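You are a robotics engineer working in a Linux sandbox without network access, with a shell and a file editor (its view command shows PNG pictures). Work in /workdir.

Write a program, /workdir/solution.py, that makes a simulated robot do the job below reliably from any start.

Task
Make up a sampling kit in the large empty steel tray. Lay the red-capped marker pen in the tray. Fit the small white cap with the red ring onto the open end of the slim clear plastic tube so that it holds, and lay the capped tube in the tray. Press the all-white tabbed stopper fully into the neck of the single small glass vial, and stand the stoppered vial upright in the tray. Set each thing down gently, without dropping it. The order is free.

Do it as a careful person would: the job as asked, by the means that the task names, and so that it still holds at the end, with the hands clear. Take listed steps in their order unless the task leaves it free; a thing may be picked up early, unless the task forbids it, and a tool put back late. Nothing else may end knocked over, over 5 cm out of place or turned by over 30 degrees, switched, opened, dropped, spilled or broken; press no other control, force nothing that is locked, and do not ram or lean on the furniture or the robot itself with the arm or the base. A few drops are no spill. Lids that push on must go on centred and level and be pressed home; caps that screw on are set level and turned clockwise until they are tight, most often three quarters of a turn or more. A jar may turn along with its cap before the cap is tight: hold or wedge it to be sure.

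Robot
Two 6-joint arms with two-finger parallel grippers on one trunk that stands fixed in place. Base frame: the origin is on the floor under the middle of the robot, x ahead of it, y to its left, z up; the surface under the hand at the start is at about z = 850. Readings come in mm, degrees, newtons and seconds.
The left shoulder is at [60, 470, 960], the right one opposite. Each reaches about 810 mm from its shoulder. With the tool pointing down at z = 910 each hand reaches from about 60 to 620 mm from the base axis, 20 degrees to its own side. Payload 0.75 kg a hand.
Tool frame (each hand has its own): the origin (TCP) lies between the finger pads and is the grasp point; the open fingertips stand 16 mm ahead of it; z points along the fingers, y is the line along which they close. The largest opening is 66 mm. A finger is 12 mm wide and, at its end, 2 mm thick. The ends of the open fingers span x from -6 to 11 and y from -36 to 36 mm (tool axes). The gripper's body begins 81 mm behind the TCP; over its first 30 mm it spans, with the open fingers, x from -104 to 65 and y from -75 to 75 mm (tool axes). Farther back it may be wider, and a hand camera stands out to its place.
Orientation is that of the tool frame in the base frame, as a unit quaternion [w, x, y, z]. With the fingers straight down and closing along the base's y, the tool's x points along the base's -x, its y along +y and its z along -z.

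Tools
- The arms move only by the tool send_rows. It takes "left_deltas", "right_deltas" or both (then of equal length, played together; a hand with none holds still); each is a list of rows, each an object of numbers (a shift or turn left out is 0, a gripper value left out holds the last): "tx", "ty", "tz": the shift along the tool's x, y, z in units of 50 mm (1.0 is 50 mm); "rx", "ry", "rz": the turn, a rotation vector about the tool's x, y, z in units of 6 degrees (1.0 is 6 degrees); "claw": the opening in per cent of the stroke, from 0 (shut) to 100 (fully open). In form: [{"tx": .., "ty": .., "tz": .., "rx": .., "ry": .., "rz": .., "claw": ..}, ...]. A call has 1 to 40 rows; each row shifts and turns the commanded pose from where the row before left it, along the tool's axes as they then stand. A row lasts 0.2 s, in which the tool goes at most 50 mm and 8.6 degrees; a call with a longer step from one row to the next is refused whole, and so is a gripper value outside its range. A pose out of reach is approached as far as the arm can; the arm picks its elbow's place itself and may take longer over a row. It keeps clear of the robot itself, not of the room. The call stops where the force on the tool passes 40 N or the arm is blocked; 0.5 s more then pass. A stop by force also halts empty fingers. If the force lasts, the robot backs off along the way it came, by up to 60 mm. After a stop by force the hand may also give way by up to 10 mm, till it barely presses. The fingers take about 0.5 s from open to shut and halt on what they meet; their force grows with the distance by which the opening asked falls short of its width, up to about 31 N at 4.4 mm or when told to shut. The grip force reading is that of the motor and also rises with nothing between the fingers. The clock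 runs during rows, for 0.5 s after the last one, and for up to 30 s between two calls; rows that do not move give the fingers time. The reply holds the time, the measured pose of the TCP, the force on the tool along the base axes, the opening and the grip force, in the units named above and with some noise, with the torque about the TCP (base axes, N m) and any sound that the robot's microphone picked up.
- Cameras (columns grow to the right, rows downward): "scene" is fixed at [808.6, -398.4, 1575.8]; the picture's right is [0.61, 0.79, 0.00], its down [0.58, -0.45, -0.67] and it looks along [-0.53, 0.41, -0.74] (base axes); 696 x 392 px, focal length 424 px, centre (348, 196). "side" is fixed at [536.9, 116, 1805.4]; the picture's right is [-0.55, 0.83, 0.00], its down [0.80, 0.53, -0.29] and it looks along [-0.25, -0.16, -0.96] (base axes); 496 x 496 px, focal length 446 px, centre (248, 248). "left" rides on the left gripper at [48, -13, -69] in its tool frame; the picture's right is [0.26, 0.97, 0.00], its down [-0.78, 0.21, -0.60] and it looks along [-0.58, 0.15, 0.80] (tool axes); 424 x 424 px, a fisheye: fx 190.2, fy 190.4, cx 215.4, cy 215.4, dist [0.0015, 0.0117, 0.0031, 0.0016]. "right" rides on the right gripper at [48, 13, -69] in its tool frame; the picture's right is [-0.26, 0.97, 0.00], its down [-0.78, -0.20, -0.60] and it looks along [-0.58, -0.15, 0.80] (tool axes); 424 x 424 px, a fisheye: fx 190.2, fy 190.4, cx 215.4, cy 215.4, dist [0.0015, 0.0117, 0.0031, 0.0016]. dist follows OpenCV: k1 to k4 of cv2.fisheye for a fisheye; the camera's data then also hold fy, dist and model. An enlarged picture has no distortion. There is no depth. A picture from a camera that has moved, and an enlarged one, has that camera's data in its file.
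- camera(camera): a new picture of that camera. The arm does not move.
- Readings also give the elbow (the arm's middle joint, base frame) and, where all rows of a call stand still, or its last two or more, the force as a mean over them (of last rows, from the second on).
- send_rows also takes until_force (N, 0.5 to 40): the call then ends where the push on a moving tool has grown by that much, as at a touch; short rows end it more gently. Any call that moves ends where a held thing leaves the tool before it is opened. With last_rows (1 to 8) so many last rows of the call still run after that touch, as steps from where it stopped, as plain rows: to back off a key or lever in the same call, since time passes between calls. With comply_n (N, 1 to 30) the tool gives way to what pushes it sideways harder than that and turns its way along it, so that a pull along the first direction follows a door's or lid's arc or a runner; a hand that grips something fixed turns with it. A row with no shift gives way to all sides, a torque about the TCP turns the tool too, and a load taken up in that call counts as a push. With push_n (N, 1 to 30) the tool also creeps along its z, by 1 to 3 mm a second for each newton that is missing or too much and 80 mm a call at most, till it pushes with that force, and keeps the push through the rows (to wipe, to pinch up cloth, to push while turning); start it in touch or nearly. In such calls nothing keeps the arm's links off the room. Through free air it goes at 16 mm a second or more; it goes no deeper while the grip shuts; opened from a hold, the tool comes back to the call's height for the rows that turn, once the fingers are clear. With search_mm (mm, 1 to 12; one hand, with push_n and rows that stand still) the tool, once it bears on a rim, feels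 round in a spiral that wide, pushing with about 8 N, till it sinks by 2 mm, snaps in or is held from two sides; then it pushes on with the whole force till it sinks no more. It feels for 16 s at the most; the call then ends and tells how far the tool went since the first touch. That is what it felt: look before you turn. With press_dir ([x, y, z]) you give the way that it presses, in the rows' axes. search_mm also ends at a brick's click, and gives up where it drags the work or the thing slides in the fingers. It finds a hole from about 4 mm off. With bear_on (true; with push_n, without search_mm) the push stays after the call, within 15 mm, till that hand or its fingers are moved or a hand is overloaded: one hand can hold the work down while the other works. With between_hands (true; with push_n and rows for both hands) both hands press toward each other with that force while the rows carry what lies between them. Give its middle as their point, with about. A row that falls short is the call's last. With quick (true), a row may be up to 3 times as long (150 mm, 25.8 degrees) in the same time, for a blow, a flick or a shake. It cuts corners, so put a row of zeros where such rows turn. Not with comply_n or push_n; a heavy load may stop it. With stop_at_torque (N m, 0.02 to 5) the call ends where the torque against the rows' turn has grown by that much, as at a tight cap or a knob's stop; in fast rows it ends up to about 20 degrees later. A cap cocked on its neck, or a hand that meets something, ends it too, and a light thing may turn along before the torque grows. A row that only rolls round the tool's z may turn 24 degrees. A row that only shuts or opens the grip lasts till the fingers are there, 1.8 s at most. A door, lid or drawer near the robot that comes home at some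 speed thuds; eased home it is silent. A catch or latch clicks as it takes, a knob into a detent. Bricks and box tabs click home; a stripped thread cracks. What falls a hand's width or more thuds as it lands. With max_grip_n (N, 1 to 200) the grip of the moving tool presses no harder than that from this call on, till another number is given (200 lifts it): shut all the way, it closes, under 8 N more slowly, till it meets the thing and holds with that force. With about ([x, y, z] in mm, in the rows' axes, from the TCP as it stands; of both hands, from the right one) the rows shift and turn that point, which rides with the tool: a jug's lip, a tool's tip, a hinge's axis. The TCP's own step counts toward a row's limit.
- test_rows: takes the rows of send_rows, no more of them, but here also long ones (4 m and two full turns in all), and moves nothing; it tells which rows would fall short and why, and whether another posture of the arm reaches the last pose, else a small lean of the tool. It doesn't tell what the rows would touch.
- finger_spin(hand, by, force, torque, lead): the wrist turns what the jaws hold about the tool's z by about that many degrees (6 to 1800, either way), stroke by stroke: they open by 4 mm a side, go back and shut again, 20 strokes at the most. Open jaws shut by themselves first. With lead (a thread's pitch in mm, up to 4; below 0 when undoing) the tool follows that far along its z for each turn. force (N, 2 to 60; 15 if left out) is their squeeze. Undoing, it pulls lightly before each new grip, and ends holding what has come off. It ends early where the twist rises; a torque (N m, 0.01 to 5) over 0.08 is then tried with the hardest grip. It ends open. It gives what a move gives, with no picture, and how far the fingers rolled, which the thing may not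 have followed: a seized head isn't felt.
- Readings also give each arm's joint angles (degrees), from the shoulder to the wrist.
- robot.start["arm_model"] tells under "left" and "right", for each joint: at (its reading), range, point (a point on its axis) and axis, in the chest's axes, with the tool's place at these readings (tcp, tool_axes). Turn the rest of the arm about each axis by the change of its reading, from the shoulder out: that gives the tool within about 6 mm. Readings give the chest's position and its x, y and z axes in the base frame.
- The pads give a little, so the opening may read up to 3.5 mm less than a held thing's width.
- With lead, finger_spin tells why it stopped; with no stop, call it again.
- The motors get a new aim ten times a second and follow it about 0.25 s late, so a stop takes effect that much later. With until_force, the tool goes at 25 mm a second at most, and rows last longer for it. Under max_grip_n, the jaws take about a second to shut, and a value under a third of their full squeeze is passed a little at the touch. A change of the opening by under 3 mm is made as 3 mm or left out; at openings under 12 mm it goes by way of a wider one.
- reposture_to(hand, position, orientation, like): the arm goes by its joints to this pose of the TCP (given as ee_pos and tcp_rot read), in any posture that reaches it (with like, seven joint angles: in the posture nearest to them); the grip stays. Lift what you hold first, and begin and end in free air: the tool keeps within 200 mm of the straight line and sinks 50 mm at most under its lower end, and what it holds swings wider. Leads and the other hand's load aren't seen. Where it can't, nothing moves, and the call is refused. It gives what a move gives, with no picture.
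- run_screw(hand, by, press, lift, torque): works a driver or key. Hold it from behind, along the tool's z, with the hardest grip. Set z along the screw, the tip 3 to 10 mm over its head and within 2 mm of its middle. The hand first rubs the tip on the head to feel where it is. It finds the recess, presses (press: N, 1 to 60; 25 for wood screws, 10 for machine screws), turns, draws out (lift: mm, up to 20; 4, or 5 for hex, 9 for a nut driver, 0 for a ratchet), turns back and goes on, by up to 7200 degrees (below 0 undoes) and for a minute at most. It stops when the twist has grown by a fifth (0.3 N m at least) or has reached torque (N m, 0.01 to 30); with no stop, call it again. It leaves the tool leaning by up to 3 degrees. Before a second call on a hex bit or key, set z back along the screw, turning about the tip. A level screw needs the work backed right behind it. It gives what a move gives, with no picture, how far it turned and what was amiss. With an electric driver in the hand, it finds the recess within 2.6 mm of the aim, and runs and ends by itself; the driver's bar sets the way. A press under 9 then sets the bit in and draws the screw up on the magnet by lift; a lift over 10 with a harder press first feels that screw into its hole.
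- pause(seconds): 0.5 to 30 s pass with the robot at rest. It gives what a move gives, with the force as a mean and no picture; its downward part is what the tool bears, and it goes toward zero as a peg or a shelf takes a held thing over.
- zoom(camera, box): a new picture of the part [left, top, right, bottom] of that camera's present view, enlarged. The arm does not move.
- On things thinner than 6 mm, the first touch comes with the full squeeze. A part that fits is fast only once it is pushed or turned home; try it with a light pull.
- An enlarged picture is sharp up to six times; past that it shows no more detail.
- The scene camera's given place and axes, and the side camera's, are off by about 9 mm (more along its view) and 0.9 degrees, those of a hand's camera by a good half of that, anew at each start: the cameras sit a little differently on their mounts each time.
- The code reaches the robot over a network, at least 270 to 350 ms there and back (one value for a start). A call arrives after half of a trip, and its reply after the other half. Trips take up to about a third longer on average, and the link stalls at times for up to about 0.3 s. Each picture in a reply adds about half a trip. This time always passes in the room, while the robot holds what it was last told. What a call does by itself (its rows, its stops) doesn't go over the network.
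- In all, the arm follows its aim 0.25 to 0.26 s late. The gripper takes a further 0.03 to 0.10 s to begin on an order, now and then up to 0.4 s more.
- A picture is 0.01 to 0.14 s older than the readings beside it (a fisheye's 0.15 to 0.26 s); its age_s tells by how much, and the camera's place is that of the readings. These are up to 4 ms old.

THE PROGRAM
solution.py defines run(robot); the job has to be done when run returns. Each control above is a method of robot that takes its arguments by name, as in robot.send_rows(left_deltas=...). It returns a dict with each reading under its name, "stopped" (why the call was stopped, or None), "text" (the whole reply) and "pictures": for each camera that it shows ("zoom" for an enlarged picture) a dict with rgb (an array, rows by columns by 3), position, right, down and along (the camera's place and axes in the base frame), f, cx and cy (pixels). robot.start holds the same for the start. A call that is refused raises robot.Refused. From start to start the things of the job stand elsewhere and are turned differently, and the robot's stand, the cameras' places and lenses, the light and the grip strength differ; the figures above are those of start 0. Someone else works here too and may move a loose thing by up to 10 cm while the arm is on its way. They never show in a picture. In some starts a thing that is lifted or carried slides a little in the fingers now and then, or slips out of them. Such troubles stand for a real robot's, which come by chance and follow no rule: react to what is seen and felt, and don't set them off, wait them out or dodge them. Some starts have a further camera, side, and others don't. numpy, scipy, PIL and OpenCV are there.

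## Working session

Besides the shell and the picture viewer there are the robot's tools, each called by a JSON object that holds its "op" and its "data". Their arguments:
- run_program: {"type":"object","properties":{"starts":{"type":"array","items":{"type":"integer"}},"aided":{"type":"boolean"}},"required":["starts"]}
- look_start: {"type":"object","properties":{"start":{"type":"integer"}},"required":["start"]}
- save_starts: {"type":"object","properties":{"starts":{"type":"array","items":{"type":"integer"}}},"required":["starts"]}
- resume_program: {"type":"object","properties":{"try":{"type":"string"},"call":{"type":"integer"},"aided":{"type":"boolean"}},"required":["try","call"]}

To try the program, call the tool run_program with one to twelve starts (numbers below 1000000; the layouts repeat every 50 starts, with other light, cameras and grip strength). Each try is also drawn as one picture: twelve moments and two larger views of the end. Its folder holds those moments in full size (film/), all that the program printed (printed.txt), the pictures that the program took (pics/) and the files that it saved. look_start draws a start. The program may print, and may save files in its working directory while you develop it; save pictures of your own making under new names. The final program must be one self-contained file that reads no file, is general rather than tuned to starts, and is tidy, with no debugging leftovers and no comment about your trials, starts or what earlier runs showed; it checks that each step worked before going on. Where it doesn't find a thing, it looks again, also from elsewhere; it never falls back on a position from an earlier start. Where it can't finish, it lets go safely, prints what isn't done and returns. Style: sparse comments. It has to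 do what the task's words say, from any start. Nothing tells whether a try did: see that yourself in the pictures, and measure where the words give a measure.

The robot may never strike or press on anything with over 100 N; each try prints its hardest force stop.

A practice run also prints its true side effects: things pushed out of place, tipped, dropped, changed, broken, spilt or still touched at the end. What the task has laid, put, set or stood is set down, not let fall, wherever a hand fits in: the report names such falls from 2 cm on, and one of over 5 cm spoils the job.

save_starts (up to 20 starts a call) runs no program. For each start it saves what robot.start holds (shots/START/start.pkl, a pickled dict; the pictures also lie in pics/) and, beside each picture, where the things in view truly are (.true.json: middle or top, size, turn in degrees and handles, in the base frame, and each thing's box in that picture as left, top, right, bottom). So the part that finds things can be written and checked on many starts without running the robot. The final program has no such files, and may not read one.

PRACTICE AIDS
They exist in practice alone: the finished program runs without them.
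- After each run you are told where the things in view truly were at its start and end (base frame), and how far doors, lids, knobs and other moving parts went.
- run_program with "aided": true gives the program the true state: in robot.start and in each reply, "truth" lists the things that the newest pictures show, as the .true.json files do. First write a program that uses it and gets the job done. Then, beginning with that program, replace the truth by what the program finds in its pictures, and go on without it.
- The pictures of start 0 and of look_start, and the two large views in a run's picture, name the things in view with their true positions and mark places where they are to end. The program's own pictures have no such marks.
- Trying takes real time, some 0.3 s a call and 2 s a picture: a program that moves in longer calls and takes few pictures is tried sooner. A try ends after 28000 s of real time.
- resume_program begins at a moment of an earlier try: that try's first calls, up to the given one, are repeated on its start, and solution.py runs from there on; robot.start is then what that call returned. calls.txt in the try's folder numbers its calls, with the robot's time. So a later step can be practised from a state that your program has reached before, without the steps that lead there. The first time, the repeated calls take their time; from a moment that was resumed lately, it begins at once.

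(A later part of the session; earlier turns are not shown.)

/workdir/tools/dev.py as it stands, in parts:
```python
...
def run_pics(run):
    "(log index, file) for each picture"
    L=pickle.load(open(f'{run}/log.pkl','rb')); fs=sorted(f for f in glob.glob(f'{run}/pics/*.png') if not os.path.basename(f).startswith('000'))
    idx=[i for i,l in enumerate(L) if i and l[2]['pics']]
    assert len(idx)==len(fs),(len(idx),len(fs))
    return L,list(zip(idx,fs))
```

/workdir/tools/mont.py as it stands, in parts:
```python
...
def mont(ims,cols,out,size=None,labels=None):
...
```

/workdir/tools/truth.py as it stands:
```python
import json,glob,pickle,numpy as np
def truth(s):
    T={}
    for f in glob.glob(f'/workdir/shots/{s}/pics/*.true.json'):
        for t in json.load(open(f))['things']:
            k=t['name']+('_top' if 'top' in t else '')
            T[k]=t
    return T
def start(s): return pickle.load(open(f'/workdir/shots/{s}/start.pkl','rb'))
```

```bash
cd /workdir && cat src/10_geometry.py src/20_vision.py src/30_shapes.py
```

```text
import cv2
import numpy as np
from scipy.ndimage import maximum_filter1d
from scipy.optimize import least_squares
from scipy.spatial.transform import Rotation

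BENCH = 850.0
UP = np.array([0.0, 0.0, 1.0])
DOWN = np.diag([-1.0, 1.0, -1.0])


# Geometry: poses are 4 x 4 matrices, in mm and degrees.

def unit(v):
    v = np.asarray(v, float)
    return v / (np.linalg.norm(v, axis=-1, keepdims=True) + 1e-12)


def turn(vector):
    return Rotation.from_rotvec(np.asarray(vector, float), degrees=True).as_matrix()


def turn_of(matrix):
    return Rotation.from_matrix(matrix).as_rotvec(degrees=True)


def yawed(degrees):
    return turn(np.multiply.outer(degrees, UP))


def turn_between(a, b):
    return turn(unit(np.cross(a, b)) * angle(a, b))


def angle(a, b):
    return np.degrees(np.arccos(np.clip(unit(a) @ unit(b), -1, 1)))


def heading(v):
    return np.degrees(np.arctan2(v[1], v[0]))


def pose(place=(0, 0, 0), axes=np.eye(3)):
    matrix = np.zeros(np.broadcast_shapes(np.shape(place)[:-1], np.shape(axes)[:-2]) + (4, 4))
    matrix[..., :3, :3], matrix[..., :3, 3], matrix[..., 3, 3] = axes, place, 1
    return matrix


def inverse(matrix):
    return np.linalg.inv(matrix)


def apply(matrix, points):
    return np.asarray(points, float) @ matrix[:3, :3].T + matrix[:3, 3]


def shifted(matrix, shift):
    return pose(shift) @ matrix


def spun(matrix, rotation, about):
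    return pose(about - rotation @ about, rotation) @ matrix


# Seeing: outlines of known shapes are matched to the edges in a picture.

ANY, LIGHT, RED = 0, 1, 2
BINS = 16
RED_STEP = 0.015


def project(lens, place, points):
    x, y, z = np.moveaxis((np.asarray(points, float) - place[:3, 3]) @ place[:3, :3], -1, 0)
    if 'dist' in lens:
        off = np.hypot(x, y) + 1e-9
        theta = np.arctan2(off, z)
        gain = theta * np.polyval([*lens['dist'][::-1], 1], theta ** 2) / off
    else:
        gain = 1 / np.maximum(z, 1)
    return np.stack([lens['cx'] + lens['f'] * gain * x - 0.5, lens['cy'] + lens['f'] * gain * y - 0.5], -1)


def given_place(picture):
    u, _, v = np.linalg.svd(np.column_stack([picture[k] for k in ('right', 'down', 'along')]))
    return pose(picture['position'], u @ v)


class View:
    def __init__(self, picture, place=None, hides=None):
        self.data, self.hides = picture, hides
        self.place = given_place(picture) if place is None else place
        self.eye = self.place[:3, 3]
        self.size = np.array(picture['rgb'].shape[1::-1])
        r, g, b = np.log(cv2.GaussianBlur(picture['rgb'].astype(np.float32), (0, 0), 0.7) + 20).transpose(2, 0, 1)
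        self.planes = np.dstack([(r + g + b) / 3, 0.5 * r - 0.25 * (g + b), 0.5 * (g - b)])
        smooth = cv2.GaussianBlur(self.planes, (0, 0), 0.8)
        self.dx, self.dy = (cv2.Sobel(smooth, -1, *order, scale=0.125) for order in ((1, 0), (0, 1)))
        self.grain = max(float(np.percentile(np.hypot(self.dx, self.dy)[..., 0], 30)), 0.0015)
        self.maps = {}

    def project(self, points):
        return project(self.data, self.place, points)

    def ray(self, pixel):
        d = self.data
        x, y = (pixel[0] + 0.5 - d['cx']) / d['f'], (pixel[1] + 0.5 - d['cy']) / d['f']
        theta = off = np.hypot(x, y) + 1e-9
        if 'dist' not in d:
            return unit(self.place[:3, :3] @ [x, y, 1])
        for _ in range(4):
            theta = off / np.polyval([*d['dist'][::-1], 1], theta ** 2)
        return unit(self.place[:3, :3] @ [x, y, off / np.tan(theta)])

    def scale(self, point):
        """Pixels per mm at a point."""
        return self.data['f'] / np.linalg.norm(point - self.eye)

    def holds(self, pixels, margin=2):
        return np.all((pixels >= margin) & (pixels < self.size - 1 - margin), axis=-1)

    def sample(self, image, pixels):
        flat = pixels.reshape(-1, pixels.shape[-2], 2).astype(np.float32)
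        values = cv2.remap(image, flat, None, cv2.INTER_LINEAR, borderMode=cv2.BORDER_REPLICATE)
        return values.reshape(pixels.shape[:-1] + image.shape[2:])

    def edge_maps(self, stride):
        """For each cue and direction, how much more edge lies at a place than round about it."""
        if stride not in self.maps:
            power = self.dx ** 2 + self.dy ** 2
            floor = (5 * self.grain) ** 2
            maps = np.zeros((3, BINS, *(-(-self.size[::-1] // stride))), np.float32)
            spread = np.ones((2 * (stride // 2) + 1,) * 2, np.uint8)
            for k in range(BINS):
                a = 2 * np.pi * k / BINS
                across = np.float32(np.cos(a)) * self.dx + np.float32(np.sin(a)) * self.dy
                shares = [(across ** 2).sum(2) / (power.sum(2) + floor),
                          np.maximum(across[..., 0], 0) ** 2 / (power[..., 0] + floor),
                          np.maximum(across[..., 1], 0) ** 2 / (power[..., 1] + floor + RED_STEP ** 2)]
                for cue, share in enumerate(shares):
                    pooled = cv2.dilate(share ** 3, spread)[::stride, ::stride]
                    maps[cue, k] = cv2.GaussianBlur(pooled, (0, 0), 0.6) - cv2.blur(pooled, (17, 17))
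            self.maps[stride] = maps.reshape(3 * BINS, *maps.shape[2:])
        return self.maps[stride]


class Shape:
    """Edges of a body about its z axis: rings (r, z), walls (r0, z0, r1, z1) and wires (corners).

    Each may end in a cue: LIGHT or RED, and the way in which that grows, as (outward, upward) or, for a
    wire, as a vector. Solids (r, z0, z1) hide what lies behind them.
    """

    def __init__(self, rings=(), walls=(), wires=(), solids=(), balls=(), step=1.5):
        self.walls, self.solids, self.balls, self.step = walls, solids, np.array(balls, float), step
        rows = []
        for r, z, *cue in rings:
            a = np.linspace(0, 2 * np.pi, max(8, int(2 * np.pi * r / step)), endpoint=False)
            out = np.column_stack([np.cos(a), np.sin(a), 0 * a])
            kind, dr, dz = cue or (ANY, 0, 0)
            rows.append(np.column_stack([r * out + z * UP, np.cross(UP, out), dr * out + dz * UP, kind + 0 * a]))
        for corners, *cue in wires:
            rows += [self.line(a, b, *cue) for a, b in zip(corners, corners[1:])]
        self.rows = np.vstack(rows)
        low, high = self.rows[:, :3].min(0), self.rows[:, :3].max(0)
        self.middle, self.radius = (low + high) / 2, np.linalg.norm(high - low) / 2

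    def line(self, a, b, kind=ANY, toward=(0, 0, 0)):
        a, b = np.asarray(a, float), np.asarray(b, float)
        length = np.sqrt((b - a) @ (b - a))
        count = max(1, round(length / self.step))
        rows = np.empty((count, 10))
        rows[:, :3] = a + (np.arange(count)[:, None] + 0.5) / count * (b - a)
        rows[:, 3:] = *(b - a) / length, *toward, kind
        return rows

    def edges(self, eye):
        """Rows of point, tangent, way of the cue and kind of the cue, for what shows from the eye."""
        rows = [self.rows]
        for r0, z0, r1, z1, *cue in self.walls:
            kind, dr = cue or (ANY, 0)
            cosine = (r0 + (r1 - r0) * (eye[2] - z0) / (z1 - z0)) / max(np.hypot(eye[0], eye[1]), 1e-6)
            for side in (-1, 1) if abs(cosine) < 0.9 else ():
                a = np.arctan2(eye[1], eye[0]) + side * np.arccos(cosine)
                out = np.array([np.cos(a), np.sin(a), 0])
                rows.append(self.line(r0 * out + z0 * UP, r1 * out + z1 * UP, kind, dr * out))
        rows = np.vstack(rows)
        return rows[~self.hides(rows[:, :3], eye)]

    def hides(self, points, eye):
        rays = eye - points
        rise = np.where(abs(rays[:, 2]) < 1e-6, 1e-6, rays[:, 2])
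        nearest = -np.sum(points[:, :2] * rays[:, :2], 1) / (np.sum(rays[:, :2] ** 2, 1) + 1e-9)
        hidden = np.zeros(len(points), bool)
        for r, z0, z1 in self.solids:
            a, b = np.sort([(z0 + 0.02 - points[:, 2]) / rise, (z1 - 0.02 - points[:, 2]) / rise], 0)
            s = np.clip(nearest, np.maximum(a, 0), b)
            hidden |= (b > 0) & (np.linalg.norm(points[:, :2] + s[:, None] * rays[:, :2], axis=1) < r - 0.02)
        return hidden


def outline(view, shape, place):
    """The shape's edge points that the view can show, with their pixels, normals in the picture and cues."""
    rows = shape.edges((view.eye - place[:3, 3]) @ place[:3, :3])
    if view.hides:
        rows = rows[~view.hides(apply(place, rows[:, :3]))]
    points = apply(place, [rows[:, :3], rows[:, :3] + 0.1 * rows[:, 3:6], rows[:, :3] + 0.1 * rows[:, 6:9]])
    pixels, ahead, toward = view.project(points)
    normals = unit(ahead - pixels)[:, ::-1] * [1, -1]
    normals[np.sum(normals * (toward - pixels), 1) < 0] *= -1
    return points[0], pixels, normals, rows[:, 9].astype(int)


def sweep(view, shape, guesses, cell, grain, level=True):
    """Slides each guessed pose over its own square, cell mm wide. Returns (score, pose), best first."""
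    found = []
    middles = np.array([apply(guess, shape.middle) for guess in guesses])
    inside = view.holds(view.project(middles), -0.5 * cell * view.scale(middles.mean(0)))
    if not inside.any():
        return found
    scale = np.median([view.scale(m) for m in middles[inside]])
    stride = max(1, round(grain * scale))
    half = int(np.ceil(0.6 * cell * scale / stride))
    maps = np.pad(view.edge_maps(stride), ((0, 0), (2 * half, 2 * half), (2 * half, 2 * half)))
    windows = np.lib.stride_tricks.sliding_window_view(maps, (2 * half + 1,) * 2, axis=(1, 2))
    for guess, middle in zip(np.asarray(guesses)[inside], middles[inside]):
        _, pixels, normals, cues = outline(view, shape, guess)
        u, v = np.round(pixels / stride).astype(int).T + half
        keep = (u >= 0) & (v >= 0) & (u < windows.shape[2]) & (v < windows.shape[1])
        if keep.sum() < 12:
            continue
        bins = np.round(np.arctan2(normals[:, 1], normals[:, 0]) * BINS / (2 * np.pi)).astype(int) % BINS
        score = windows[(cues * BINS + bins)[keep], v[keep], u[keep]].sum(0) / (len(u) + 10)
        row, column = np.unravel_index(score.argmax(), score.shape)
        ray = view.ray(view.project(middle) + stride * np.array([column - half, row - half]))
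        if level:
            moved = shifted(guess, view.eye + ray * (middle[2] - view.eye[2]) / ray[2] - middle)
        else:
            moved = spun(guess, turn_between(middle - view.eye, ray), view.eye)
        found.append((float(score.max()), moved))
    return sorted(found, key=lambda item: -item[0])


def nearest_edges(view, pixels, normals, cues, reach):
    """How far along each normal the best edge lies, and how sure it is."""
    steps = np.arange(-reach - 1.25, reach + 1.26, 0.5)
    along = normals[:, ::-1] * [1, -1]
    grid = (pixels[:, None, None] + np.linspace(-2.5, 2.5, 5)[:, None, None] * along[:, None, None]
            + steps[:, None] * normals[:, None, None])
    profile = view.sample(view.planes, grid).mean(1)
    rise = (profile[:, 3:] - profile[:, :-3]) / 1.5
    steps = (steps[3:] + steps[:-3]) / 2
    slope = np.choose(cues[:, None], [np.linalg.norm(rise, axis=2), rise[..., 0], rise[..., 1]]).clip(0)
    peak = (slope[:, 1:-1] >= slope[:, 2:]) & (slope[:, 1:-1] >= slope[:, :-2])
    sure = slope ** 2 / (slope ** 2 + (4 * view.grain) ** 2 + (cues[:, None] == RED) * RED_STEP ** 2)
    merit = peak * (sure * slope ** 0.3)[:, 1:-1] / (1 + (steps[1:-1] / reach) ** 2)
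    rows, best = np.arange(len(pixels)), merit.argmax(1) + 1
    low, mid, high = slope[rows, best - 1], slope[rows, best], slope[rows, best + 1]
    offset = steps[best] + 0.25 * np.clip((high - low) / (2 * mid - low - high + 1e-9), -1, 1)
    return offset, sure[rows, best] * (merit.max(1) > 0) * view.holds(pixels)


def support(view, shape, place):
    """The share of the outline that lies on edges."""
    _, pixels, normals, cues = outline(view, shape, place)
    if len(pixels) < 12:
        return 0.0
    offset, sure = nearest_edges(view, pixels, normals, cues, 2.5)
    return float(np.mean(sure * np.exp(-(offset / 1.5) ** 2)))


def fit(view, shape, place, sway, lean, reaches=(6, 5, 4, 3, 2, 2)):
    """Refines a pose that may be off by sway (mm) and lean (degrees), along and about the base's axes."""
    stiffness = 1 / np.concatenate([np.broadcast_to(sway, 3), np.broadcast_to(lean, 3)]).astype(float) ** 2
    start = place
    for reach in reaches:
        points, pixels, normals, cues = outline(view, shape, place)
        if view.holds(pixels).sum() < 12:
            break
        offset, sure = nearest_edges(view, pixels, normals, cues, reach)
        middle = apply(place, shape.middle)
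        moves = [points + 0.1 * axis for axis in np.eye(3)]
        moves += [points + np.radians(0.1) * np.cross(axis, points - middle) for axis in np.eye(3)]
        slopes = np.sum((view.project(moves) - pixels) * normals, 2).T / 0.1
        astray = np.concatenate([middle - apply(start, shape.middle), turn_of(place[:3, :3] @ start[:3, :3].T)])
        change = np.zeros(6)
        for width in (reach, reach / 1.5, reach / 2, reach / 2):
            weight = 0.25 * sure / (1 + ((offset - slopes @ change) / width) ** 2) ** 2
            change = np.linalg.solve(slopes.T * weight @ slopes + np.diag(stiffness),
                                     slopes.T * weight @ offset - stiffness * astray)
        place = shifted(spun(place, turn(change[3:]), middle), change[:3])
    return place


def best_fit(view, shape, places, sway, lean, reaches=(6, 5, 4, 3, 2, 2)):
    """Support and pose of the best of the fits from these poses."""
    fits = [fit(view, shape, place, sway, lean, reaches) for place in places]
    return max(((support(view, shape, place), place) for place in fits), key=lambda item: item[0], default=(0, None))


# The things of the job. The z axis of each is its long axis; standing things start at their foot.

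def rim(length, width, radius, z, inward):
    """The sides of a rounded rectangle, lighter on the inside or on the outside."""
    corners = []
    for k, (sx, sy) in enumerate(((1, 1), (-1, 1), (-1, -1), (1, -1))):
        a = np.radians(90 * k + np.linspace(0, 90, 4))
        corners += [(sx * (length / 2 - radius) + radius * c, sy * (width / 2 - radius) + radius * s, z)
                    for c, s in zip(np.cos(a), np.sin(a))]
    return [([a, b], LIGHT, inward * unit(np.cross(UP, np.subtract(b, a))))
            for a, b in zip(corners, corners[1:] + corners[:1])]


def beads(radius, low, high):
    return [(0, 0, z, radius) for z in np.linspace(low, high, int((high - low) / 8) + 2)]


class Dish(Shape):
    def hides(self, points, eye):
        at_rim = points + (eye - points) * (20.5 - points[:, 2:]) / (eye[2] - points[:, 2:])
        return (points[:, 2] < 10) & np.any(abs(at_rim[:, :2]) > [97, 57], 1)


TRAY = Dish(
    wires=rim(206, 126, 15, 20.5, 1) + rim(197, 117, 10.5, 20.5, -1) + rim(196, 116, 10, 2.5, 1),
    balls=[(x, y, z, 3) for x, y in Shape(wires=rim(202, 122, 13, 0, 1), step=7).rows[:, :2] for z in (10, 19)], step=4)
MARKER = Shape(
    rings=[(8.5, -67.5, RED, 0, 1), (8.5, -59.2, RED, 0, -1), (9, 21.3, RED, 0, 1), (6.5, 67.5, RED, 0, -1)],
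    walls=[(8.5, -67.5, 8.5, -59.2, RED, -1), (8.5, -59.2, 8.5, 18.5), (9, 21.3, 9, 62.5, RED, -1)],
    solids=[(8.5, -67.5, 21.3), (9, 21.3, 62.5), (6.5, 62.5, 67.5)], balls=beads(9, -60, 60), step=2.5)
TUBE = Shape(
    rings=[(10.5, -0.5), (7.9, 0), (8.6, -92.5)], walls=[(8.8, -92, 8.8, -2), (2, -104, 2.2, -95)],
    balls=beads(9, -95, -5), step=2)
CAP = Shape(
    rings=[(7.3, 0.2), (8.1, 6.3), (9, 14.8, RED, 0, 1), (8.41, 23.3, RED, 0, -1), (8.4, 27), (2, 28, LIGHT, 1, 0)],
    walls=[(7.3, 0.5, 7.3, 6.3), (8.1, 6.3, 8.1, 14.8), (9, 14.8, 9, 22.8, RED, -1), (8.4, 23.3, 8.4, 27)],
    solids=[(7.3, 0, 6.3), (8.1, 6.3, 14.8), (9, 14.8, 22.8), (8.4, 22.8, 27)], balls=beads(9, 9, 20), step=1)
STOPPER = Shape(
    rings=[(6.3, 0.2), (10, 12.4), (9.85, 13.7, LIGHT, -1, 0), (3.7, 13.7)], walls=[(6.3, 0.5, 7, 12.4)],
    solids=[(6.3, 0, 12.4), (10, 12.4, 13.4), (9.85, 13.4, 13.7)], balls=beads(10, 10, 12), step=1)
VIAL = Shape(
    rings=[(12, 1), (10, 41.5), (10, 44.3), (8.5, 44.8, LIGHT, 1, 0), (7.5, 44.8, LIGHT, -1, 0)],
    walls=[(12, 2, 12, 32)], solids=[(12, 1, 32), (10, 41.5, 44.3)], balls=beads(12, 12, 35), step=1)


def finger_outline(width):
    wires = []
    for s in (-1, 1):
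        y = s * width / 2
        a, b, c, d, e = (10.3, y + s * 12.7, -26), (4.95, y + s * 1.57, 0), (4.95, y, 0), (-4.95, y, 0), \
            (-11.5, y + s * 1.72, -20)
        wires += [([a, b], LIGHT, (1, s, 0)), ([b, c], LIGHT, (0, 0, 1)), ([c, d], LIGHT, (0, -s, 0.3)),
                  ([d, e], LIGHT, (-1, -s, 0))]
    return Shape(wires=wires, step=1)


def hand_balls(width):
    fingers = [(x, s * (width / 2 + 1.6 + 0.43 * back), -back, 0.5) for s in (-1, 1)
               for back in (0, 7, 15, 25, 37, 50, 65, 80) for x in (5 + 0.2 * back, -5 - 0.33 * min(back, 45))]
    body = [(0, y, -115, 24) for y in (-52, -26, 0, 26, 52)]
    return np.array(fingers + body + [(42, 0, -95, 24), (-82, 0, -122, 28), (-45, 0, -130, 22), (0, 0, -155, 45),
                                      (0, 0, -215, 42)])


def behind_fingers(points, eye, width):
    """Whether a finger, taken as a wedge, lies between the eye and each point, all in the hand's frame."""
    hidden = np.zeros(points.shape[:-1], bool)
    for s in (-1, 1):
        normals = np.array([(0, 0, 1), (0, -s, 0), (0, s, 0.43), (1, 0, 0.2), (-1, 0, 0.33)])
        limits = np.array([0, -width / 2, width / 2 + 1.6, 5, 5]) + 0.6
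        room, rate = limits - normals @ eye, (points - eye) @ normals.T
        share = room / np.where(abs(rate) < 1e-9, 1e-9, rate)
        hidden |= np.where(rate < 0, share, 0).max(-1) < np.where(rate >= 0, share, 1).min(-1).clip(None, 1)
    return hidden


def placed(place, balls):
    """Balls (x, y, z, radius) as they lie for one pose or many."""
    centres = balls[:, :3] @ np.swapaxes(place[..., :3, :3], -1, -2) + place[..., None, :3, 3]
    return np.concatenate([centres, np.broadcast_to(balls[:, 3:], centres.shape[:-1] + (1,))], -1)
```

```bash
cd /workdir && cat src/40_arm.py src/50_calibration.py
```

```text
# The arms. The hand's frame has the tool's axes and lies midway between the fingertips.

STROKE = 66.0


class Chain:
    """An arm's joints: azimuth, lean of the upper arm, elbow, forearm roll, wrist pitch and wrist roll."""
    LOW = np.array([-150, -60, 35, -150, 16, -165])
    HIGH = np.array([150, 76, 155, 150, 118, 165])

    def __init__(self, start, side):
        model = start['arm_model'][side]
        points = np.array([model['point'][k] for k in (1, 3, 5)] + [model['tcp']]) + start['chest position']
        self.shoulder = points[0]
        self.upper, self.fore, self.hand = np.linalg.norm(np.diff(points, axis=0), axis=1)

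    def links(self, q):
        """Axes and far end of the upper arm, the forearm and the hand."""
        upper = Rotation.from_euler('ZY', q[..., :2], degrees=True).as_matrix()
        fore = upper @ turn(q[..., 2:3] * [0, 1, 0])
        hand = fore @ Rotation.from_euler('ZYZ', q[..., 3:], degrees=True).as_matrix()
        elbow = self.shoulder + self.upper * upper[..., 2]
        wrist = elbow + self.fore * fore[..., 2]
        return (upper, elbow), (fore, wrist), (hand, wrist + self.hand * hand[..., 2])

    def forward(self, q):
        return pose(*self.links(q)[2][::-1])

    def solve(self, place):
        x, y, z = np.moveaxis(place[..., :3, 3] - self.hand * place[..., :3, 2] - self.shoulder, -1, 0)
        cosine = (x * x + y * y + z * z - self.upper ** 2 - self.fore ** 2) / (2 * self.upper * self.fore)
        bend, azimuth = np.arccos(np.clip(cosine, -1, 1)), np.arctan2(y, x)
        lean = np.arctan2(np.hypot(x, y), z) - np.arctan2(np.sin(bend), self.upper / self.fore + np.cos(bend))
        fore = Rotation.from_euler('ZY', np.stack([azimuth, lean + bend], -1)).as_matrix()
        m = np.swapaxes(fore, -1, -2) @ place[..., :3, :3]
        return np.degrees(np.stack([azimuth, lean, bend, np.arctan2(m[..., 1, 2], m[..., 0, 2]),
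                                    np.arccos(np.clip(m[..., 2, 2], -1, 1)),
                                    np.arctan2(m[..., 2, 1], -m[..., 2, 0])], -1))

    def allows(self, q, margin=0):
        return np.all((q > self.LOW + margin) & (q < self.HIGH - margin), -1)

    def play(self, q):
        """By how much each joint's command leads it at rest, and by how much more when it moves."""
        radius = np.linalg.norm((self.links(q)[1][1] - self.shoulder)[:2])
        return (np.array([0, (240 - radius) / 260, 0, 0, 0, 0]),
                np.array([0.11, np.interp(radius, [270, 440], [0.78, 1.08]), 0.33, 0.1, 0.1, 0.1]))


class Trouble(Exception):
    pass


class Arm:
    # How far the true joints (degrees), fingertips (mm) and camera axes (degrees) may be from those read.
    DOUBT = np.array([2.5, 2.5, 2.5, 4, 3, 4, 1.5, 1.5, 1.5, 0.6, 0.6, 0.6])

    def __init__(self, robot, side, things):
        self.robot, self.side, self.things = robot, side, things
        self.chain, self.lens = Chain(robot.start, side), robot.start['pictures'][side]
        self.errors, self.load, self.held = np.zeros(12), None, None
        self.note(robot.start)
        self.nominal = inverse(self.chain.forward(self.joints)) @ given_place(self.lens)
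        self.mount = inverse(self.tips(self.errors)) @ self.nominal

    def note(self, reply):
        axes = Rotation.from_quat(np.roll(reply[self.side + '_tcp_rot'], -1)).as_matrix()
        self.joints = self.chain.solve(pose(reply[self.side + '_ee_pos'], axes))
        self.width = reply[self.side + '_width']
        self.force = np.array(reply.get(self.side + '_mean force', reply[self.side + '_force']))

    @staticmethod
    def tips(errors):
        return pose(errors[6:9] + [2.8, 0, 15], turn(errors[9:]))

    def hand_at(self, joints, errors=None):
        errors = self.errors if errors is None else errors
        return self.chain.forward(joints + errors[:6]) @ self.tips(errors)

    def joints_for(self, hand):
        return self.chain.solve(hand @ inverse(self.tips(self.errors))) - self.errors[:6]

    @property
    def hand(self):
        return self.hand_at(self.joints)

    def send(self, rows, **options):
        for first in range(0, len(rows), 40):
            reply = self.robot.send_rows(**{self.side + '_deltas': rows[first:first + 40]}, **options)
            self.note(reply)
            if reply['stopped']:
                break
        return reply

    def rows(self, aims):
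        """Rows through these joint angles, starting at the first, with long steps divided."""
        aims = np.array(aims)
        while True:
            places = self.chain.forward(aims)
            steps = inverse(places[:-1]) @ places[1:]
            shifts, turns = steps[:, :3, 3] / 50, turn_of(steps[:, :3, :3]) / 6
            long = np.flatnonzero((np.linalg.norm(shifts, axis=1) > 0.85) | (np.linalg.norm(turns, axis=1) > 1.35))
            if not len(long):
                return [dict(zip(('tx', 'ty', 'tz', 'rx', 'ry', 'rz'), row))
                        for row in np.hstack([shifts, turns]).tolist()]
            aims = np.insert(aims, long + 1, (aims[long] + aims[long + 1]) / 2, 0)

    def follow(self, path):
        """Leads each joint by its friction's play, then eases off so that the next move starts from slack."""
        aims = [self.joints + self.chain.play(self.joints)[0]]
        for before, q in zip([self.joints, *path], path):
            sag, play = self.chain.play(q)
            aims.append(q + sag + play * np.clip((q - before) / 0.1, -1, 1))
        reply = self.send(self.rows(aims + aims[-1:] * 3 + [q + sag]))
        if reply['stopped']:
            raise Trouble(f'the {self.side} arm stopped: {reply["stopped"]}')

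    def straight(self, goal, step):
        start = self.hand
        shift, rotation = goal[:3, 3] - start[:3, 3], turn_of(goal[:3, :3] @ start[:3, :3].T)
        count = int(max(np.linalg.norm(shift) / step, np.linalg.norm(rotation) / 4)) + 1
        share = np.arange(1, count + 1)[:, None] / count
        return self.joints_for(pose(start[:3, 3] + share * shift, turn(share * rotation) @ start[:3, :3]))

    def reach(self, goal, within=None, step=15):
        for _ in range(4):
            self.follow(self.straight(goal, step))
            if within is None or np.linalg.norm(self.hand[:3, 3] - goal[:3, 3]) < within:
                break

    def obstacles(self, *spared):
        return np.vstack([[0, 0, 0, 0]] + [placed(thing.place, thing.shape.balls) for thing in self.things
                                           if thing.place is not None and thing not in (self.load, *spared)])

    def travel(self, goal, level=65):
        """Up, across by the joints and down, with hand and load this high over the bench and clear of things."""
        end = self.joints_for(goal)
        hands = self.hand_at(np.linspace(self.joints, end, int(abs(end - self.joints).max() / 3.5) + 2))
        balls, others = hand_balls(self.width), self.obstacles()
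        if self.load:
            balls = np.vstack([balls, placed(self.held, self.load.shape.balls)])
        balls = placed(hands, balls)[:, :, None]
        near = np.linalg.norm(balls[..., :2] - others[:, :2], axis=-1) < balls[..., 3] + others[:, 3] + 30
        floor = np.maximum(near * (others[:, 2] + others[:, 3] + 14), BENCH + level)
        lift = maximum_filter1d((floor - balls[..., 2] + balls[..., 3]).max((1, 2)).clip(0), 3)
        hands = shifted(hands, np.outer(lift, UP))
        if lift[0] > 3:
            self.reach(hands[0], step=20)
        self.follow(self.joints_for(hands[1:]))
        if lift[-1] > 3:
            self.reach(goal)

    def park(self):
        goal = pose([270, 0.85 * self.chain.shoulder[1], BENCH + 220], DOWN)
        if np.linalg.norm(self.hand[:3, 3] - goal[:3, 3]) > 40:
            self.travel(goal, 100)

    def open(self, width, **options):
        return self.send([{'claw': 100 * width / STROKE}] * 3, **options)

    def view(self, point=None, radius=None):
        """The hand camera's whole picture, or an enlarged one of this ball."""
        if point is None:
            picture = self.robot.camera(camera=self.side)['pictures'][self.side]
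        else:
            picture = enlarged(self.robot, self.side, self.lens, self.hand @ self.mount, point, radius)
        self.joints = self.chain.solve(given_place(picture) @ inverse(self.nominal))
        back, eye, width = inverse(self.hand), self.mount[:3, 3], self.width
        return View(picture, self.hand @ self.mount, lambda points: behind_fingers(apply(back, points), eye, width))


def enlarged(robot, camera, lens, place, point, radius):
    size = np.array(lens['rgb'].shape[1::-1])
    half = np.clip(lens['f'] * np.arctan2(radius, np.linalg.norm(point - place[:3, 3])), size[1] / 12, size[1] / 2)
    middle = np.clip(project(lens, place, point), half, size - half)
    return robot.zoom(camera=camera, box=[round(v) for v in (*middle - half, *middle + half)])['pictures']['zoom']


# Calibration: the fingertips tell where a hand's camera sits, and looks at the tray tell the joints' errors.

RANDOM = np.random.default_rng(0)
CORNERS = np.array([(x, y, 20.5) for x in (-100, 100) for y in (-60, 60)])


def grid(*axes):
    return np.stack(np.meshgrid(*axes, indexing='ij'), -1).reshape(-1, len(axes))


def learn_fingers(arm):
    picture = arm.view(arm.hand[:3, 3], 52).data
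    view, shape = View(picture, arm.mount), finger_outline(arm.width)
    guesses = pose(grid(range(-12, 13, 8), range(-12, 13, 8), range(-18, 19, 3)))
    score, place = best_fit(view, shape, [p for _, p in sweep(view, shape, guesses, 8, 0.7)[:6]], 10, 0.05,
                            (10, 8, 6, 4, 3, 2))
    if score > 0.6:
        arm.mount = pose(-place[:3, 3]) @ arm.mount
    return score > 0.6


class Calibration:
    def __init__(self, arm, tray):
        self.arm, self.tray, self.seen = arm, tray.place, []
        self.doubt = np.concatenate([arm.DOUBT, [12, 12, 2]])
        self.errors, self.spread = np.zeros(15), np.diag(self.doubt ** 2)

    def tray_at(self, errors):
        return shifted(self.tray @ pose(axes=yawed(errors[14])), [*errors[12:14], 0])

    def relative(self, joints, errors):
        """The tray in the camera's frame."""
        return inverse(self.arm.hand_at(joints, errors[:12]) @ self.arm.mount) @ self.tray_at(errors)

    @staticmethod
    def corners(relative, scale=1.0):
        return placed(relative, np.column_stack([CORNERS * [scale, scale, 1], [0] * 4]))[..., :3]

    def postures(self):
        """Joint angles from which the whole tray shows well."""
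        arm, count = self.arm, 6000
        place = RANDOM.uniform([220, -330, BENCH + 110], [560, 330, BENCH + 230], (count, 3))
        axes = turn(RANDOM.uniform(-50, 50, (count, 3)) * [1, 1, 0]) @ yawed(RANDOM.uniform(-180, 180, count)) @ DOWN
        hands = pose(place, axes)
        joints, balls = arm.joints_for(hands), placed(hands, hand_balls(STROKE))
        sight = (hands @ arm.mount)[:, :3, 3] - self.tray[:3, 3]
        good = (arm.chain.allows(joints, 8) & ((balls[..., 2] - balls[..., 3]).min(1) > BENCH + 100)
                & ((balls[..., 0] + balls[..., 3]).max(1) < 590)
                & (sight[:, 2] > 0.6 * np.linalg.norm(sight, axis=1)) & (np.linalg.norm(sight, axis=1) < 400))
        joints = joints[good]
        corners = self.corners(self.relative(joints, self.errors), 1.1)
        hidden = behind_fingers(apply(arm.mount, corners), arm.mount[:3, 3], STROKE)
        return joints[(unit(corners)[..., 2].min(1) > 0.6) & (hidden.sum(1) < 1) & (unit(corners)[..., 1].max(1) < 0.5)]

    def next_posture(self):
        joints = self.postures()
        corners = self.corners(self.relative(joints, self.errors))
        distance = np.linalg.norm(corners, axis=2, keepdims=True)
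        slopes = np.stack([(unit(self.corners(self.relative(joints, self.errors + 0.1 * step))) - unit(corners))
                           * 10 * distance / (0.6 + distance / 400) for step in np.eye(15)], -1).reshape(-1, 12, 15)
        gain = np.linalg.slogdet(np.eye(15) + self.spread @ np.swapaxes(slopes, 1, 2) @ slopes)[1]
        return joints[np.argmax(gain + RANDOM.uniform(0, 0.5, len(gain)))]

    def sight(self, joints, picture):
        eye, mount = np.eye(4), self.arm.mount
        view = View(picture, eye, lambda points: behind_fingers(apply(mount, points), mount[:3, 3], STROKE))
        guesses = [self.relative(joints, e) for e in RANDOM.multivariate_normal(self.errors, 2 * self.spread, 200)]
        found = [place for _, place in sweep(view, TRAY, guesses, 40, 2, level=False)[:8]]
        return best_fit(view, TRAY, found, 15, 6, (5, 4, 3, 3, 2, 2, 1.5))

    def solve(self):
        joints, found = (np.array(column) for column in zip(*self.seen))
        corners = self.corners(found)
        distance = np.linalg.norm(corners, axis=2, keepdims=True)

        def misses(errors):
            off = (unit(self.corners(self.relative(joints, errors))) - unit(corners)) * distance / (0.6 + distance / 400)
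            return np.concatenate([np.ravel(off / (1 + (off ** 2).sum((1, 2), keepdims=True) / 30) ** 0.25),
                                   errors / self.doubt])

        result = least_squares(misses, self.errors)
        self.errors, self.spread = result.x, inverse(result.jac.T @ result.jac)
        self.arm.errors = self.errors[:12]
        return result.fun[:-15].reshape(-1, 12)
```

```bash
cd /workdir && cat exp/e4.py tools/harness.py tools/build.py tools/dev.py tools/s1.py
```

```text
class Thing:
    def __init__(self,name,shape,place=None): self.name,self.shape,self.place=name,shape,place
def run(robot):
    arms=[Arm(robot,h,[]) for h in ('left','right')]
    for a in arms: a.park()
    robot.tag=('survey',)
    for cam in ('scene','side'):
        if cam not in robot.start['pictures']: continue
        lens=robot.camera(camera=cam)['pictures'][cam]
        px=project(lens,given_place(lens),grid([190,640],[-340,350],[850]))
        size=np.array(lens['rgb'].shape[1::-1]); lo,hi=px.min(0).clip(0,size),px.max(0).clip(0,size)
        print(cam,lo,hi)
        if cam=='side': continue
        t=size/3
        for u in np.linspace(lo[0],hi[0]-t[0],int(np.ceil((hi[0]-lo[0]-30)/(t[0]-30)))):
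            for v in np.linspace(lo[1],hi[1]-t[1],int(np.ceil((hi[1]-lo[1]-25)/(t[1]-25)))):
                u,v=max(u,0),max(v,0)
                robot.zoom(camera=cam,box=[int(u),int(v),int(u+t[0]),int(v+t[1])])
    t=robot.truth['steel instrument tray']; tray=Thing('tray',TRAY,pose([*t['centre'][:2],850],yawed(t['yaw'])))
    for a in arms:
        robot.tag=('fingers',a.side); m=a.mount; print(a.side,learn_fingers(a),a.mount[:3,3]-m[:3,3])
        c=Calibration(a,tray)
        for k in range(7):
            robot.tag=('tray',a.side)
            a.travel(a.hand_at(c.next_posture()),100)
            pic=a.view().data
            s,p=c.sight(a.joints,pic)
            if s>0.5: c.seen.append((a.joints,p)); r=c.solve()
            print(round(s,2),end=' ')
        print('\n',c.errors,np.sqrt((r**2).sum(1)/8))
        a.park()


# ---- dev harness ----
import pickle
class Log:
    def __init__(s,robot):
        s.r=robot; s.start=robot.start; s.Refused=robot.Refused; s.log=[]; s.tag=None; s.truth={}
        s.add('start',{},robot.start)
    def add(s,n,k,r):
        d={a:b for a,b in r.items() if a!='pictures'}
        d['pics']={c:{a:b for a,b in p.items() if a!='rgb'} for c,p in r.get('pictures',{}).items()}
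        for t in r.get('truth') or []:
            if 'centre' in t: s.truth[t['name']]=t
        s.log.append((n,k,d,s.tag))
    def __getattr__(s,n):
        def f(**k):
            r=getattr(s.r,n)(**k); s.add(n,k,r); return r
        return f
    def save(s): pickle.dump(s.log,open('log.pkl','wb'))
np.set_printoptions(precision=2,suppress=True,linewidth=200)
_run=run
def run(robot):
    robot=Log(robot)
    try: _run(robot)
    finally: robot.save()
import sys,glob
args=[a for a in sys.argv[1:] if not a.startswith('-')]
fs=sorted(glob.glob('/workdir/src/*.py'))+args
if '--final' not in sys.argv: fs.append('/workdir/tools/harness.py')
s=''.join(open(f).read() for f in fs)
compile(s,'solution.py','exec'); open('/workdir/solution.py','w').write(s); print(len(s.splitlines()),'lines')
import sys,glob,json,pickle,time; sys.path.insert(0,'/workdir/tools')
import os
for _f in sorted(glob.glob('/workdir/src/*.py')): exec(compile(open(_f).read(),_f,'exec'),globals())
from mont import mont
np.set_printoptions(precision=2,suppress=True,linewidth=200)
def load(f):
    p=json.load(open(f[:-4]+'.json')); p={k:(np.array(v) if isinstance(v,list) else v) for k,v in p.items()}
    p['rgb']=cv2.imread(f)[:,:,::-1].copy(); return p
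def stretch(im):
    lo,hi=np.percentile(im,[0.5,99.8]); return np.clip((im.astype(float)-lo)/(hi-lo)*255,0,255).astype(np.uint8)
def draw(view,items,s=2,crop=None,hidden=None):
    im=cv2.resize(stretch(view.data['rgb'][:,:,::-1]),None,fx=s,fy=s,interpolation=cv2.INTER_CUBIC); allp=[]
    for k,(shape,place) in enumerate(items):
        px=outline(view,shape,place)[1]; allp.append(px)
        for p in px:
            if abs(p).max()<5000: cv2.circle(im,tuple(int(round(x*16)) for x in ((p+.5)*s-.5)),18,[(0,255,0),(0,255,255),(255,0,255),(255,255,0)][k%4],-1,cv2.LINE_AA,4)
    if crop is not None:
        p=np.vstack(allp)*s; c=(p.min(0)+p.max(0))/2; w=(p.max(0)-p.min(0)).max()/2*(1+crop)
        im=cv2.getRectSubPix(im,(int(2*w),int(2*w)),tuple(c))
    return im
def true_things(r):
    return {t['name']:t for t in r['truth'] if 'centre' in t}
LIE=turn([0,90,0])
def true_pose(t):
    n=t['name']; c=np.array(t['centre'],float)
    if 'marker' in n: return pose(c,yawed(t['yaw'])@LIE)
    if 'tube' in n: R=yawed(t['yaw']-90)@turn([0,89,0]); return pose(c+52*R[:,2],R)
    c[2]=t['foot_top_z'][0]; return pose(c,yawed(t['yaw']))
NAMES={'marker pen':MARKER,'plastic reservoir tube':TUBE,'red-ringed cap':CAP,'white tabbed stopper':STOPPER,'empty glass vial':VIAL,'steel instrument tray':TRAY}
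def quat_R(q): return Rotation.from_quat([q[1],q[2],q[3],q[0]]).as_matrix()
def run_pics(run):
    "(log index, file) for each picture"
    L=pickle.load(open(f'{run}/log.pkl','rb')); fs=sorted(f for f in glob.glob(f'{run}/pics/*.png') if not os.path.basename(f).startswith('000'))
    idx=[i for i,l in enumerate(L) if i and l[2]['pics']]
    assert len(idx)==len(fs),(len(idx),len(fs))
    return L,list(zip(idx,fs))
from dev import *
def rests(shape):
    if shape is TRAY: return [pose([0,0,BENCH],yawed(a)) for a in range(0,180,4)]
    if shape is MARKER: return [pose([0,0,BENCH+9],yawed(a)@LIE) for a in range(0,360,6)]
    if shape is TUBE: return [pose([0,0,BENCH+9.5],yawed(a)@LIE)@pose([0,0,52]) for a in range(0,360,6)]
    return [pose([0,0,BENCH])]
ims=[]
for run in sys.argv[1:]:
    L,P=run_pics(run); T=true_things(L[0][2])
    V=[View(load(f)) for i,f in P if L[i][3]==('survey',) and L[i][0]=='zoom' and L[i][1]['camera']=='scene']
    print(run,len(V),round(V[0].scale(np.array([400,0,850])),2))
    for n,shape in NAMES.items():
        t0=time.time(); tp=true_pose(T[n]); C=[]
        cell=100 if len(rests(shape))>1 else 50
        G=np.array([shifted(r,[x,y,0]) for x in np.arange(180+cell/2,640,cell) for y in np.arange(-350+cell/2,351,cell) for r in rests(shape)])
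        for v in V:
            C+=[(s,p,v) for s,p in sweep(v,shape,G,cell,2.5 if len(rests(shape))>1 else 1)[:30]]
        C.sort(key=lambda c:-c[0]); K=[]
        for s,p,v in C:
            if all(np.linalg.norm(apply(p,shape.middle)-apply(k[1],shape.middle))>25 for k in K): K.append((s,p,v))
            if len(K)==5: break
        F=[fit(v,shape,p,[5,5,2],[.3,.3,4],(3,2,2)) for s,p,v in K]
        print('  %-24s'%n,' '.join('%.2f/%.2f%s'%(k[0],support(k[2],shape,f),'*' if np.linalg.norm(apply(f,shape.middle)-apply(tp,shape.middle))<30 else ' ') for k,f in zip(K,F)),(apply(F[0],shape.middle)-apply(tp,shape.middle)).round(),round(time.time()-t0,1))
        ims.append(draw(K[0][2],[(shape,F[0])],3,0.6))
mont(ims,6,'v/a.png',250)
```

View /workdir/start0/pics/000_scene.png

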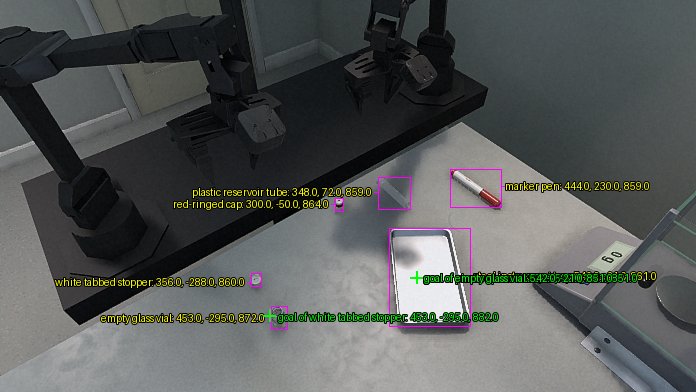

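```bash
cd /workdir && ls runs runs/005_start0 runs/005_start0/pics | head -120; cat shots/0/pics/*scene.true.json | head -150
```

```text
runs:
003_start1
004_start1
005_start0
005_start11
006_start13
007_start0
007_start1
007_start2
007_start3
007_start4
007_start5
008_start0
008_start5
009_start5
010_start0
010_start16
010_start2
010_start7
011_start0
011_start16
011_start2
011_start21
011_start4
011_start7

runs/005_start0:
calls.txt
film
film.png
log.pkl
pics
printed.txt
solution.py

runs/005_start0/pics:
000_left.json
000_left.png
000_right.json
000_right.png
000_scene.json
000_scene.png
000_side.json
000_side.png
004_right.json
004_right.png
010_right.json
010_right.png
017_right.json
017_right.png
023_right.json
023_right.png
025_right.json
025_right.png
032_right.json
032_right.png
039_right.json
039_right.png
045_right.json
045_right.png
048_right.json
048_right.png
054_right.json
054_right.png
061_right.json
061_right.png
067_right.json
067_right.png
074_right.json
074_right.png
080_right.json
080_right.png
087_right.json
087_right.png
093_right.json
093_right.png
099_right.json
099_right.png
105_right.json
105_right.png
107_right.json
107_right.png
113_right.json
113_right.png
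119_right.json
119_right.png
125_right.json
125_right.png
127_right.json
127_right.png
133_right.json
133_right.png
139_right.json
139_right.png
145_right.json
145_right.png
150_right.json
150_right.png
156_right.json
156_right.png
161_scene.json
161_scene.png
164_right.json
164_right.png
165_zoom.json
165_zoom.png
167_scene.json
167_scene.png
170_right.json
170_right.png
171_zoom.json
171_zoom.png
173_scene.json
173_scene.png
176_right.json
176_right.png
177_zoom.json
177_zoom.png
179_scene.json
179_scene.png
{"time_s": 0.0, "things": [{"name": "marker pen", "centre": [444.0, 230.0, 859.0], "size": [135.0, 20.0, 18.0], "yaw": 2.0, "tilt": 0, "foot_top_z": [850.0, 868.0], "box": [450, 169, 501, 207]}, {"name": "steel instrument tray", "top": [542.0, -21.0, 851.0], "size": [196.0, 116.0], "yaw": -36.0}, {"name": "plastic reservoir tube", "centre": [348.0, 72.0, 859.0], "size": [29.0, 21.0, 104.0], "yaw": -91.0, "tilt": 89, "foot_top_z": [845.0, 874.0], "box": [378, 177, 410, 209]}, {"name": "white tabbed stopper", "centre": [356.0, -288.0, 860.0], "size": [20.0, 20.0, 20.0], "yaw": 42.0, "tilt": 0, "foot_top_z": [850.0, 870.0], "box": [251, 273, 261, 286]}, {"name": "vial neck", "top": [453.0, -295.0, 882.0], "size": [14.0, 14.0], "yaw": -68.0}, {"name": "empty glass vial", "centre": [453.0, -295.0, 872.0], "size": [24.0, 24.0, 45.0], "yaw": -68.0, "tilt": 0, "foot_top_z": [850.0, 895.0], "box": [271, 306, 287, 329]}, {"name": "red-ringed cap", "centre": [300.0, -50.0, 864.0], "size": [18.0, 18.0, 28.0], "yaw": -90.0, "tilt": 0, "foot_top_z": [850.0, 878.0], "box": [335, 198, 343, 211]}, {"name": "steel instrument tray", "centre": [542.0, -21.0, 861.0], "size": [207.0, 127.0, 22.0], "yaw": -36.0, "tilt": 0, "foot_top_z": [850.0, 872.0], "box": [389, 228, 470, 326]}]}
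```

```bash
cd /workdir && cat tools/mont.py tools/m6.py && python3 - <<'E'
import sys; sys.path.insert(0,'tools')
from dev import *
for run in ('005_start0','005_start11','006_start13'):
    L,P=run_pics('runs/'+run)
    print(run,[(os.path.basename(f)[:-4],L[i][3]) for i,f in P if 'zoom' in f and 'tube' in str(L[i][3])])
E
```

```text
import sys,cv2,numpy as np
def mont(ims,cols,out,size=None,labels=None):
    if size: ims=[cv2.resize(i,(int(i.shape[1]*size/i.shape[0]),size),interpolation=cv2.INTER_AREA if size<i.shape[0] else cv2.INTER_CUBIC) for i in ims]
    h=max(i.shape[0] for i in ims);w=max(i.shape[1] for i in ims)
    rows=(len(ims)+cols-1)//cols
    M=np.zeros((rows*h,cols*w,3),np.uint8)
    for k,i in enumerate(ims):
        if i.ndim==2: i=np.dstack([i]*3)
        M[k//cols*h:k//cols*h+i.shape[0],k%cols*w:k%cols*w+i.shape[1]]=i
        if labels: cv2.putText(M,str(labels[k]),(k%cols*w+3,k//cols*h+14),0,0.45,(0,255,255),1)
    cv2.imwrite(out,M)
if __name__=='__main__':
    out,cols,size=sys.argv[1],int(sys.argv[2]),int(sys.argv[3])
    fs=sys.argv[4:]
    mont([cv2.imread(f) for f in fs],cols,out,size or None,[f.split('/')[-1][:-4] for f in fs])
from dev import *
from scipy.optimize import least_squares
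def mount(pic,r,h):
    return inverse(pose(r[h+'_ee_pos'],quat_R(r[h+'_tcp_rot'])))@given_place(pic)
def fingers(p,w):
    cx,by,ax,ay,ex,ey=p; dx=-cx; W=[]
    for s in(-1,1):
        y=s*w/2
        A,B,C,D,E=(ax,y+s*ay,-10),(cx,y+s*by,16),(cx,y,16),(dx,y,16),(ex,y+s*ey,-4)
        W+=[([A,B],LIGHT,(1,s,0)),([B,C],LIGHT,(0,0,1)),([C,D],LIGHT,(0,-s,.3)),([D,E],LIGHT,(-1,-s,0))]
    return Shape(wires=W,step=1)
D=[]
p=np.array([5,1.5,11,11,-7,0.])
for s in range(6):
    L,P=run_pics(f'runs/007_start{s}')
    for k,h in enumerate(('left','right')):
        vs=[]
        for j,w in ((0,66),(1,33)):
            i,f=P[2*j+k]; r=[l[2] for l in L[:i] if l[0]=='send_rows'][-1]; pic=load(f)
            vs.append((View(pic,mount(pic,r,h)),w))
        v=vs[0][0]; g=np.arange(-12,13,8)
        c=sweep(v,fingers(p,66),[pose([x,y,z]) for x in g for y in g for z in np.arange(-15,16,3)],8,0.7)
        T=fit(v,fingers(p,66),c[0][1],10,.05,reaches=(12,12,10,8,8,6))
        D.append([vs,T])
        if s<2: print(h,v.place[:3].round(4))
for it,reach in enumerate((25,20,15,10,8,6,4,3,3,2)):
    sh={w:fingers(p,w) for w in(66,33)}; obs=[]
    for k,(vs,T) in enumerate(D):
        for v,w in vs:
            pts,px,n,cu=outline(v,sh[w],T); off,sure=nearest_edges(v,px,n,cu,reach)
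            r=sh[w].rows; seg=np.r_[0,np.cumsum(abs(np.diff(r[:,3:6],axis=0)).sum(1)>1e-6)]
            obs.append((k,v,w,px+off[:,None]*n,sure,seg))
    def res(x):
        out=[]; cx,by,ax,ay,ex,ey=x[:6]; dx=-cx
        for k,v,w,px,sure,seg in obs:
            ends=[]
            for s in(-1,1):
                y=s*w/2; Q=[(ax,y+s*ay,-10),(cx,y+s*by,16),(cx,y,16),(dx,y,16),(ex,y+s*ey,-4)]; ends+=list(zip(Q,Q[1:]))
            e=v.project(apply(pose(x[6+6*k:9+6*k],turn(x[9+6*k:12+6*k])),np.array(ends)))
            n=unit(e[:,1]-e[:,0])[:,::-1]*[1,-1]
            out.append(np.sum((px-e[seg,0])*n[seg],1)*sure)
        return np.r_[np.concatenate(out),x[6:].reshape(-1,6)[:,3:].ravel()/.4]
    r=least_squares(res,np.r_[p[:6],np.concatenate([np.r_[T[:3,3],turn_of(T[:3,:3])] for _,T in D])],loss='cauchy',f_scale=reach/3)
    p=r.x[:6]
    for k,d in enumerate(D): d[1]=pose(r.x[6+6*k:9+6*k],turn(r.x[9+6*k:12+6*k]))
print(p,np.median(abs(r.fun))); X=r.x[6:].reshape(-1,6); print(X,X.mean(0),X.std(0))
for vs,T in D: print(round(support(vs[0][0],fingers(p,66),T),2),end=' ')
mont([draw(v,[(fingers(p,w),T)],1) for vs,T in D[:4] for v,w in vs],4,'v/a.png')
import truth
O=[]
for s in range(30):
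    st=truth.start(s)
    for h in('left','right'):
        pic=st['pictures'][h]; v=View(pic,mount(pic,st,h)); rng=np.random.default_rng(0)
        F=[fit(v,fingers(p,66),pose(rng.normal(0,5,3)),10,.05,reaches=(12,10,8,6,4,2)) for _ in range(12)]
        S=[support(v,fingers(p,66),f) for f in F]
        if max(S)>.7: O.append(F[np.argmax(S)][:3,3])
print(len(O),np.mean(O,0),np.std(O,0),np.max(np.abs(O),0))
005_start0 []
005_start11 []
006_start13 []
```

```bash
cd /workdir && python3 - <<'E'
import sys; sys.path.insert(0,'tools')
from dev import *
import pickle
for run in ('005_start0','005_start11','006_start13'):
    fs=sorted(glob.glob(f'runs/{run}/pics/*zoom.png'))
    print(run,len(fs))
    mont([cv2.imread(f) for f in fs],8,f'v/z_{run}.png',190,[os.path.basename(f)[:3] for f in fs])
E
```

```text
005_start0 9
005_start11 9
006_start13 9
```

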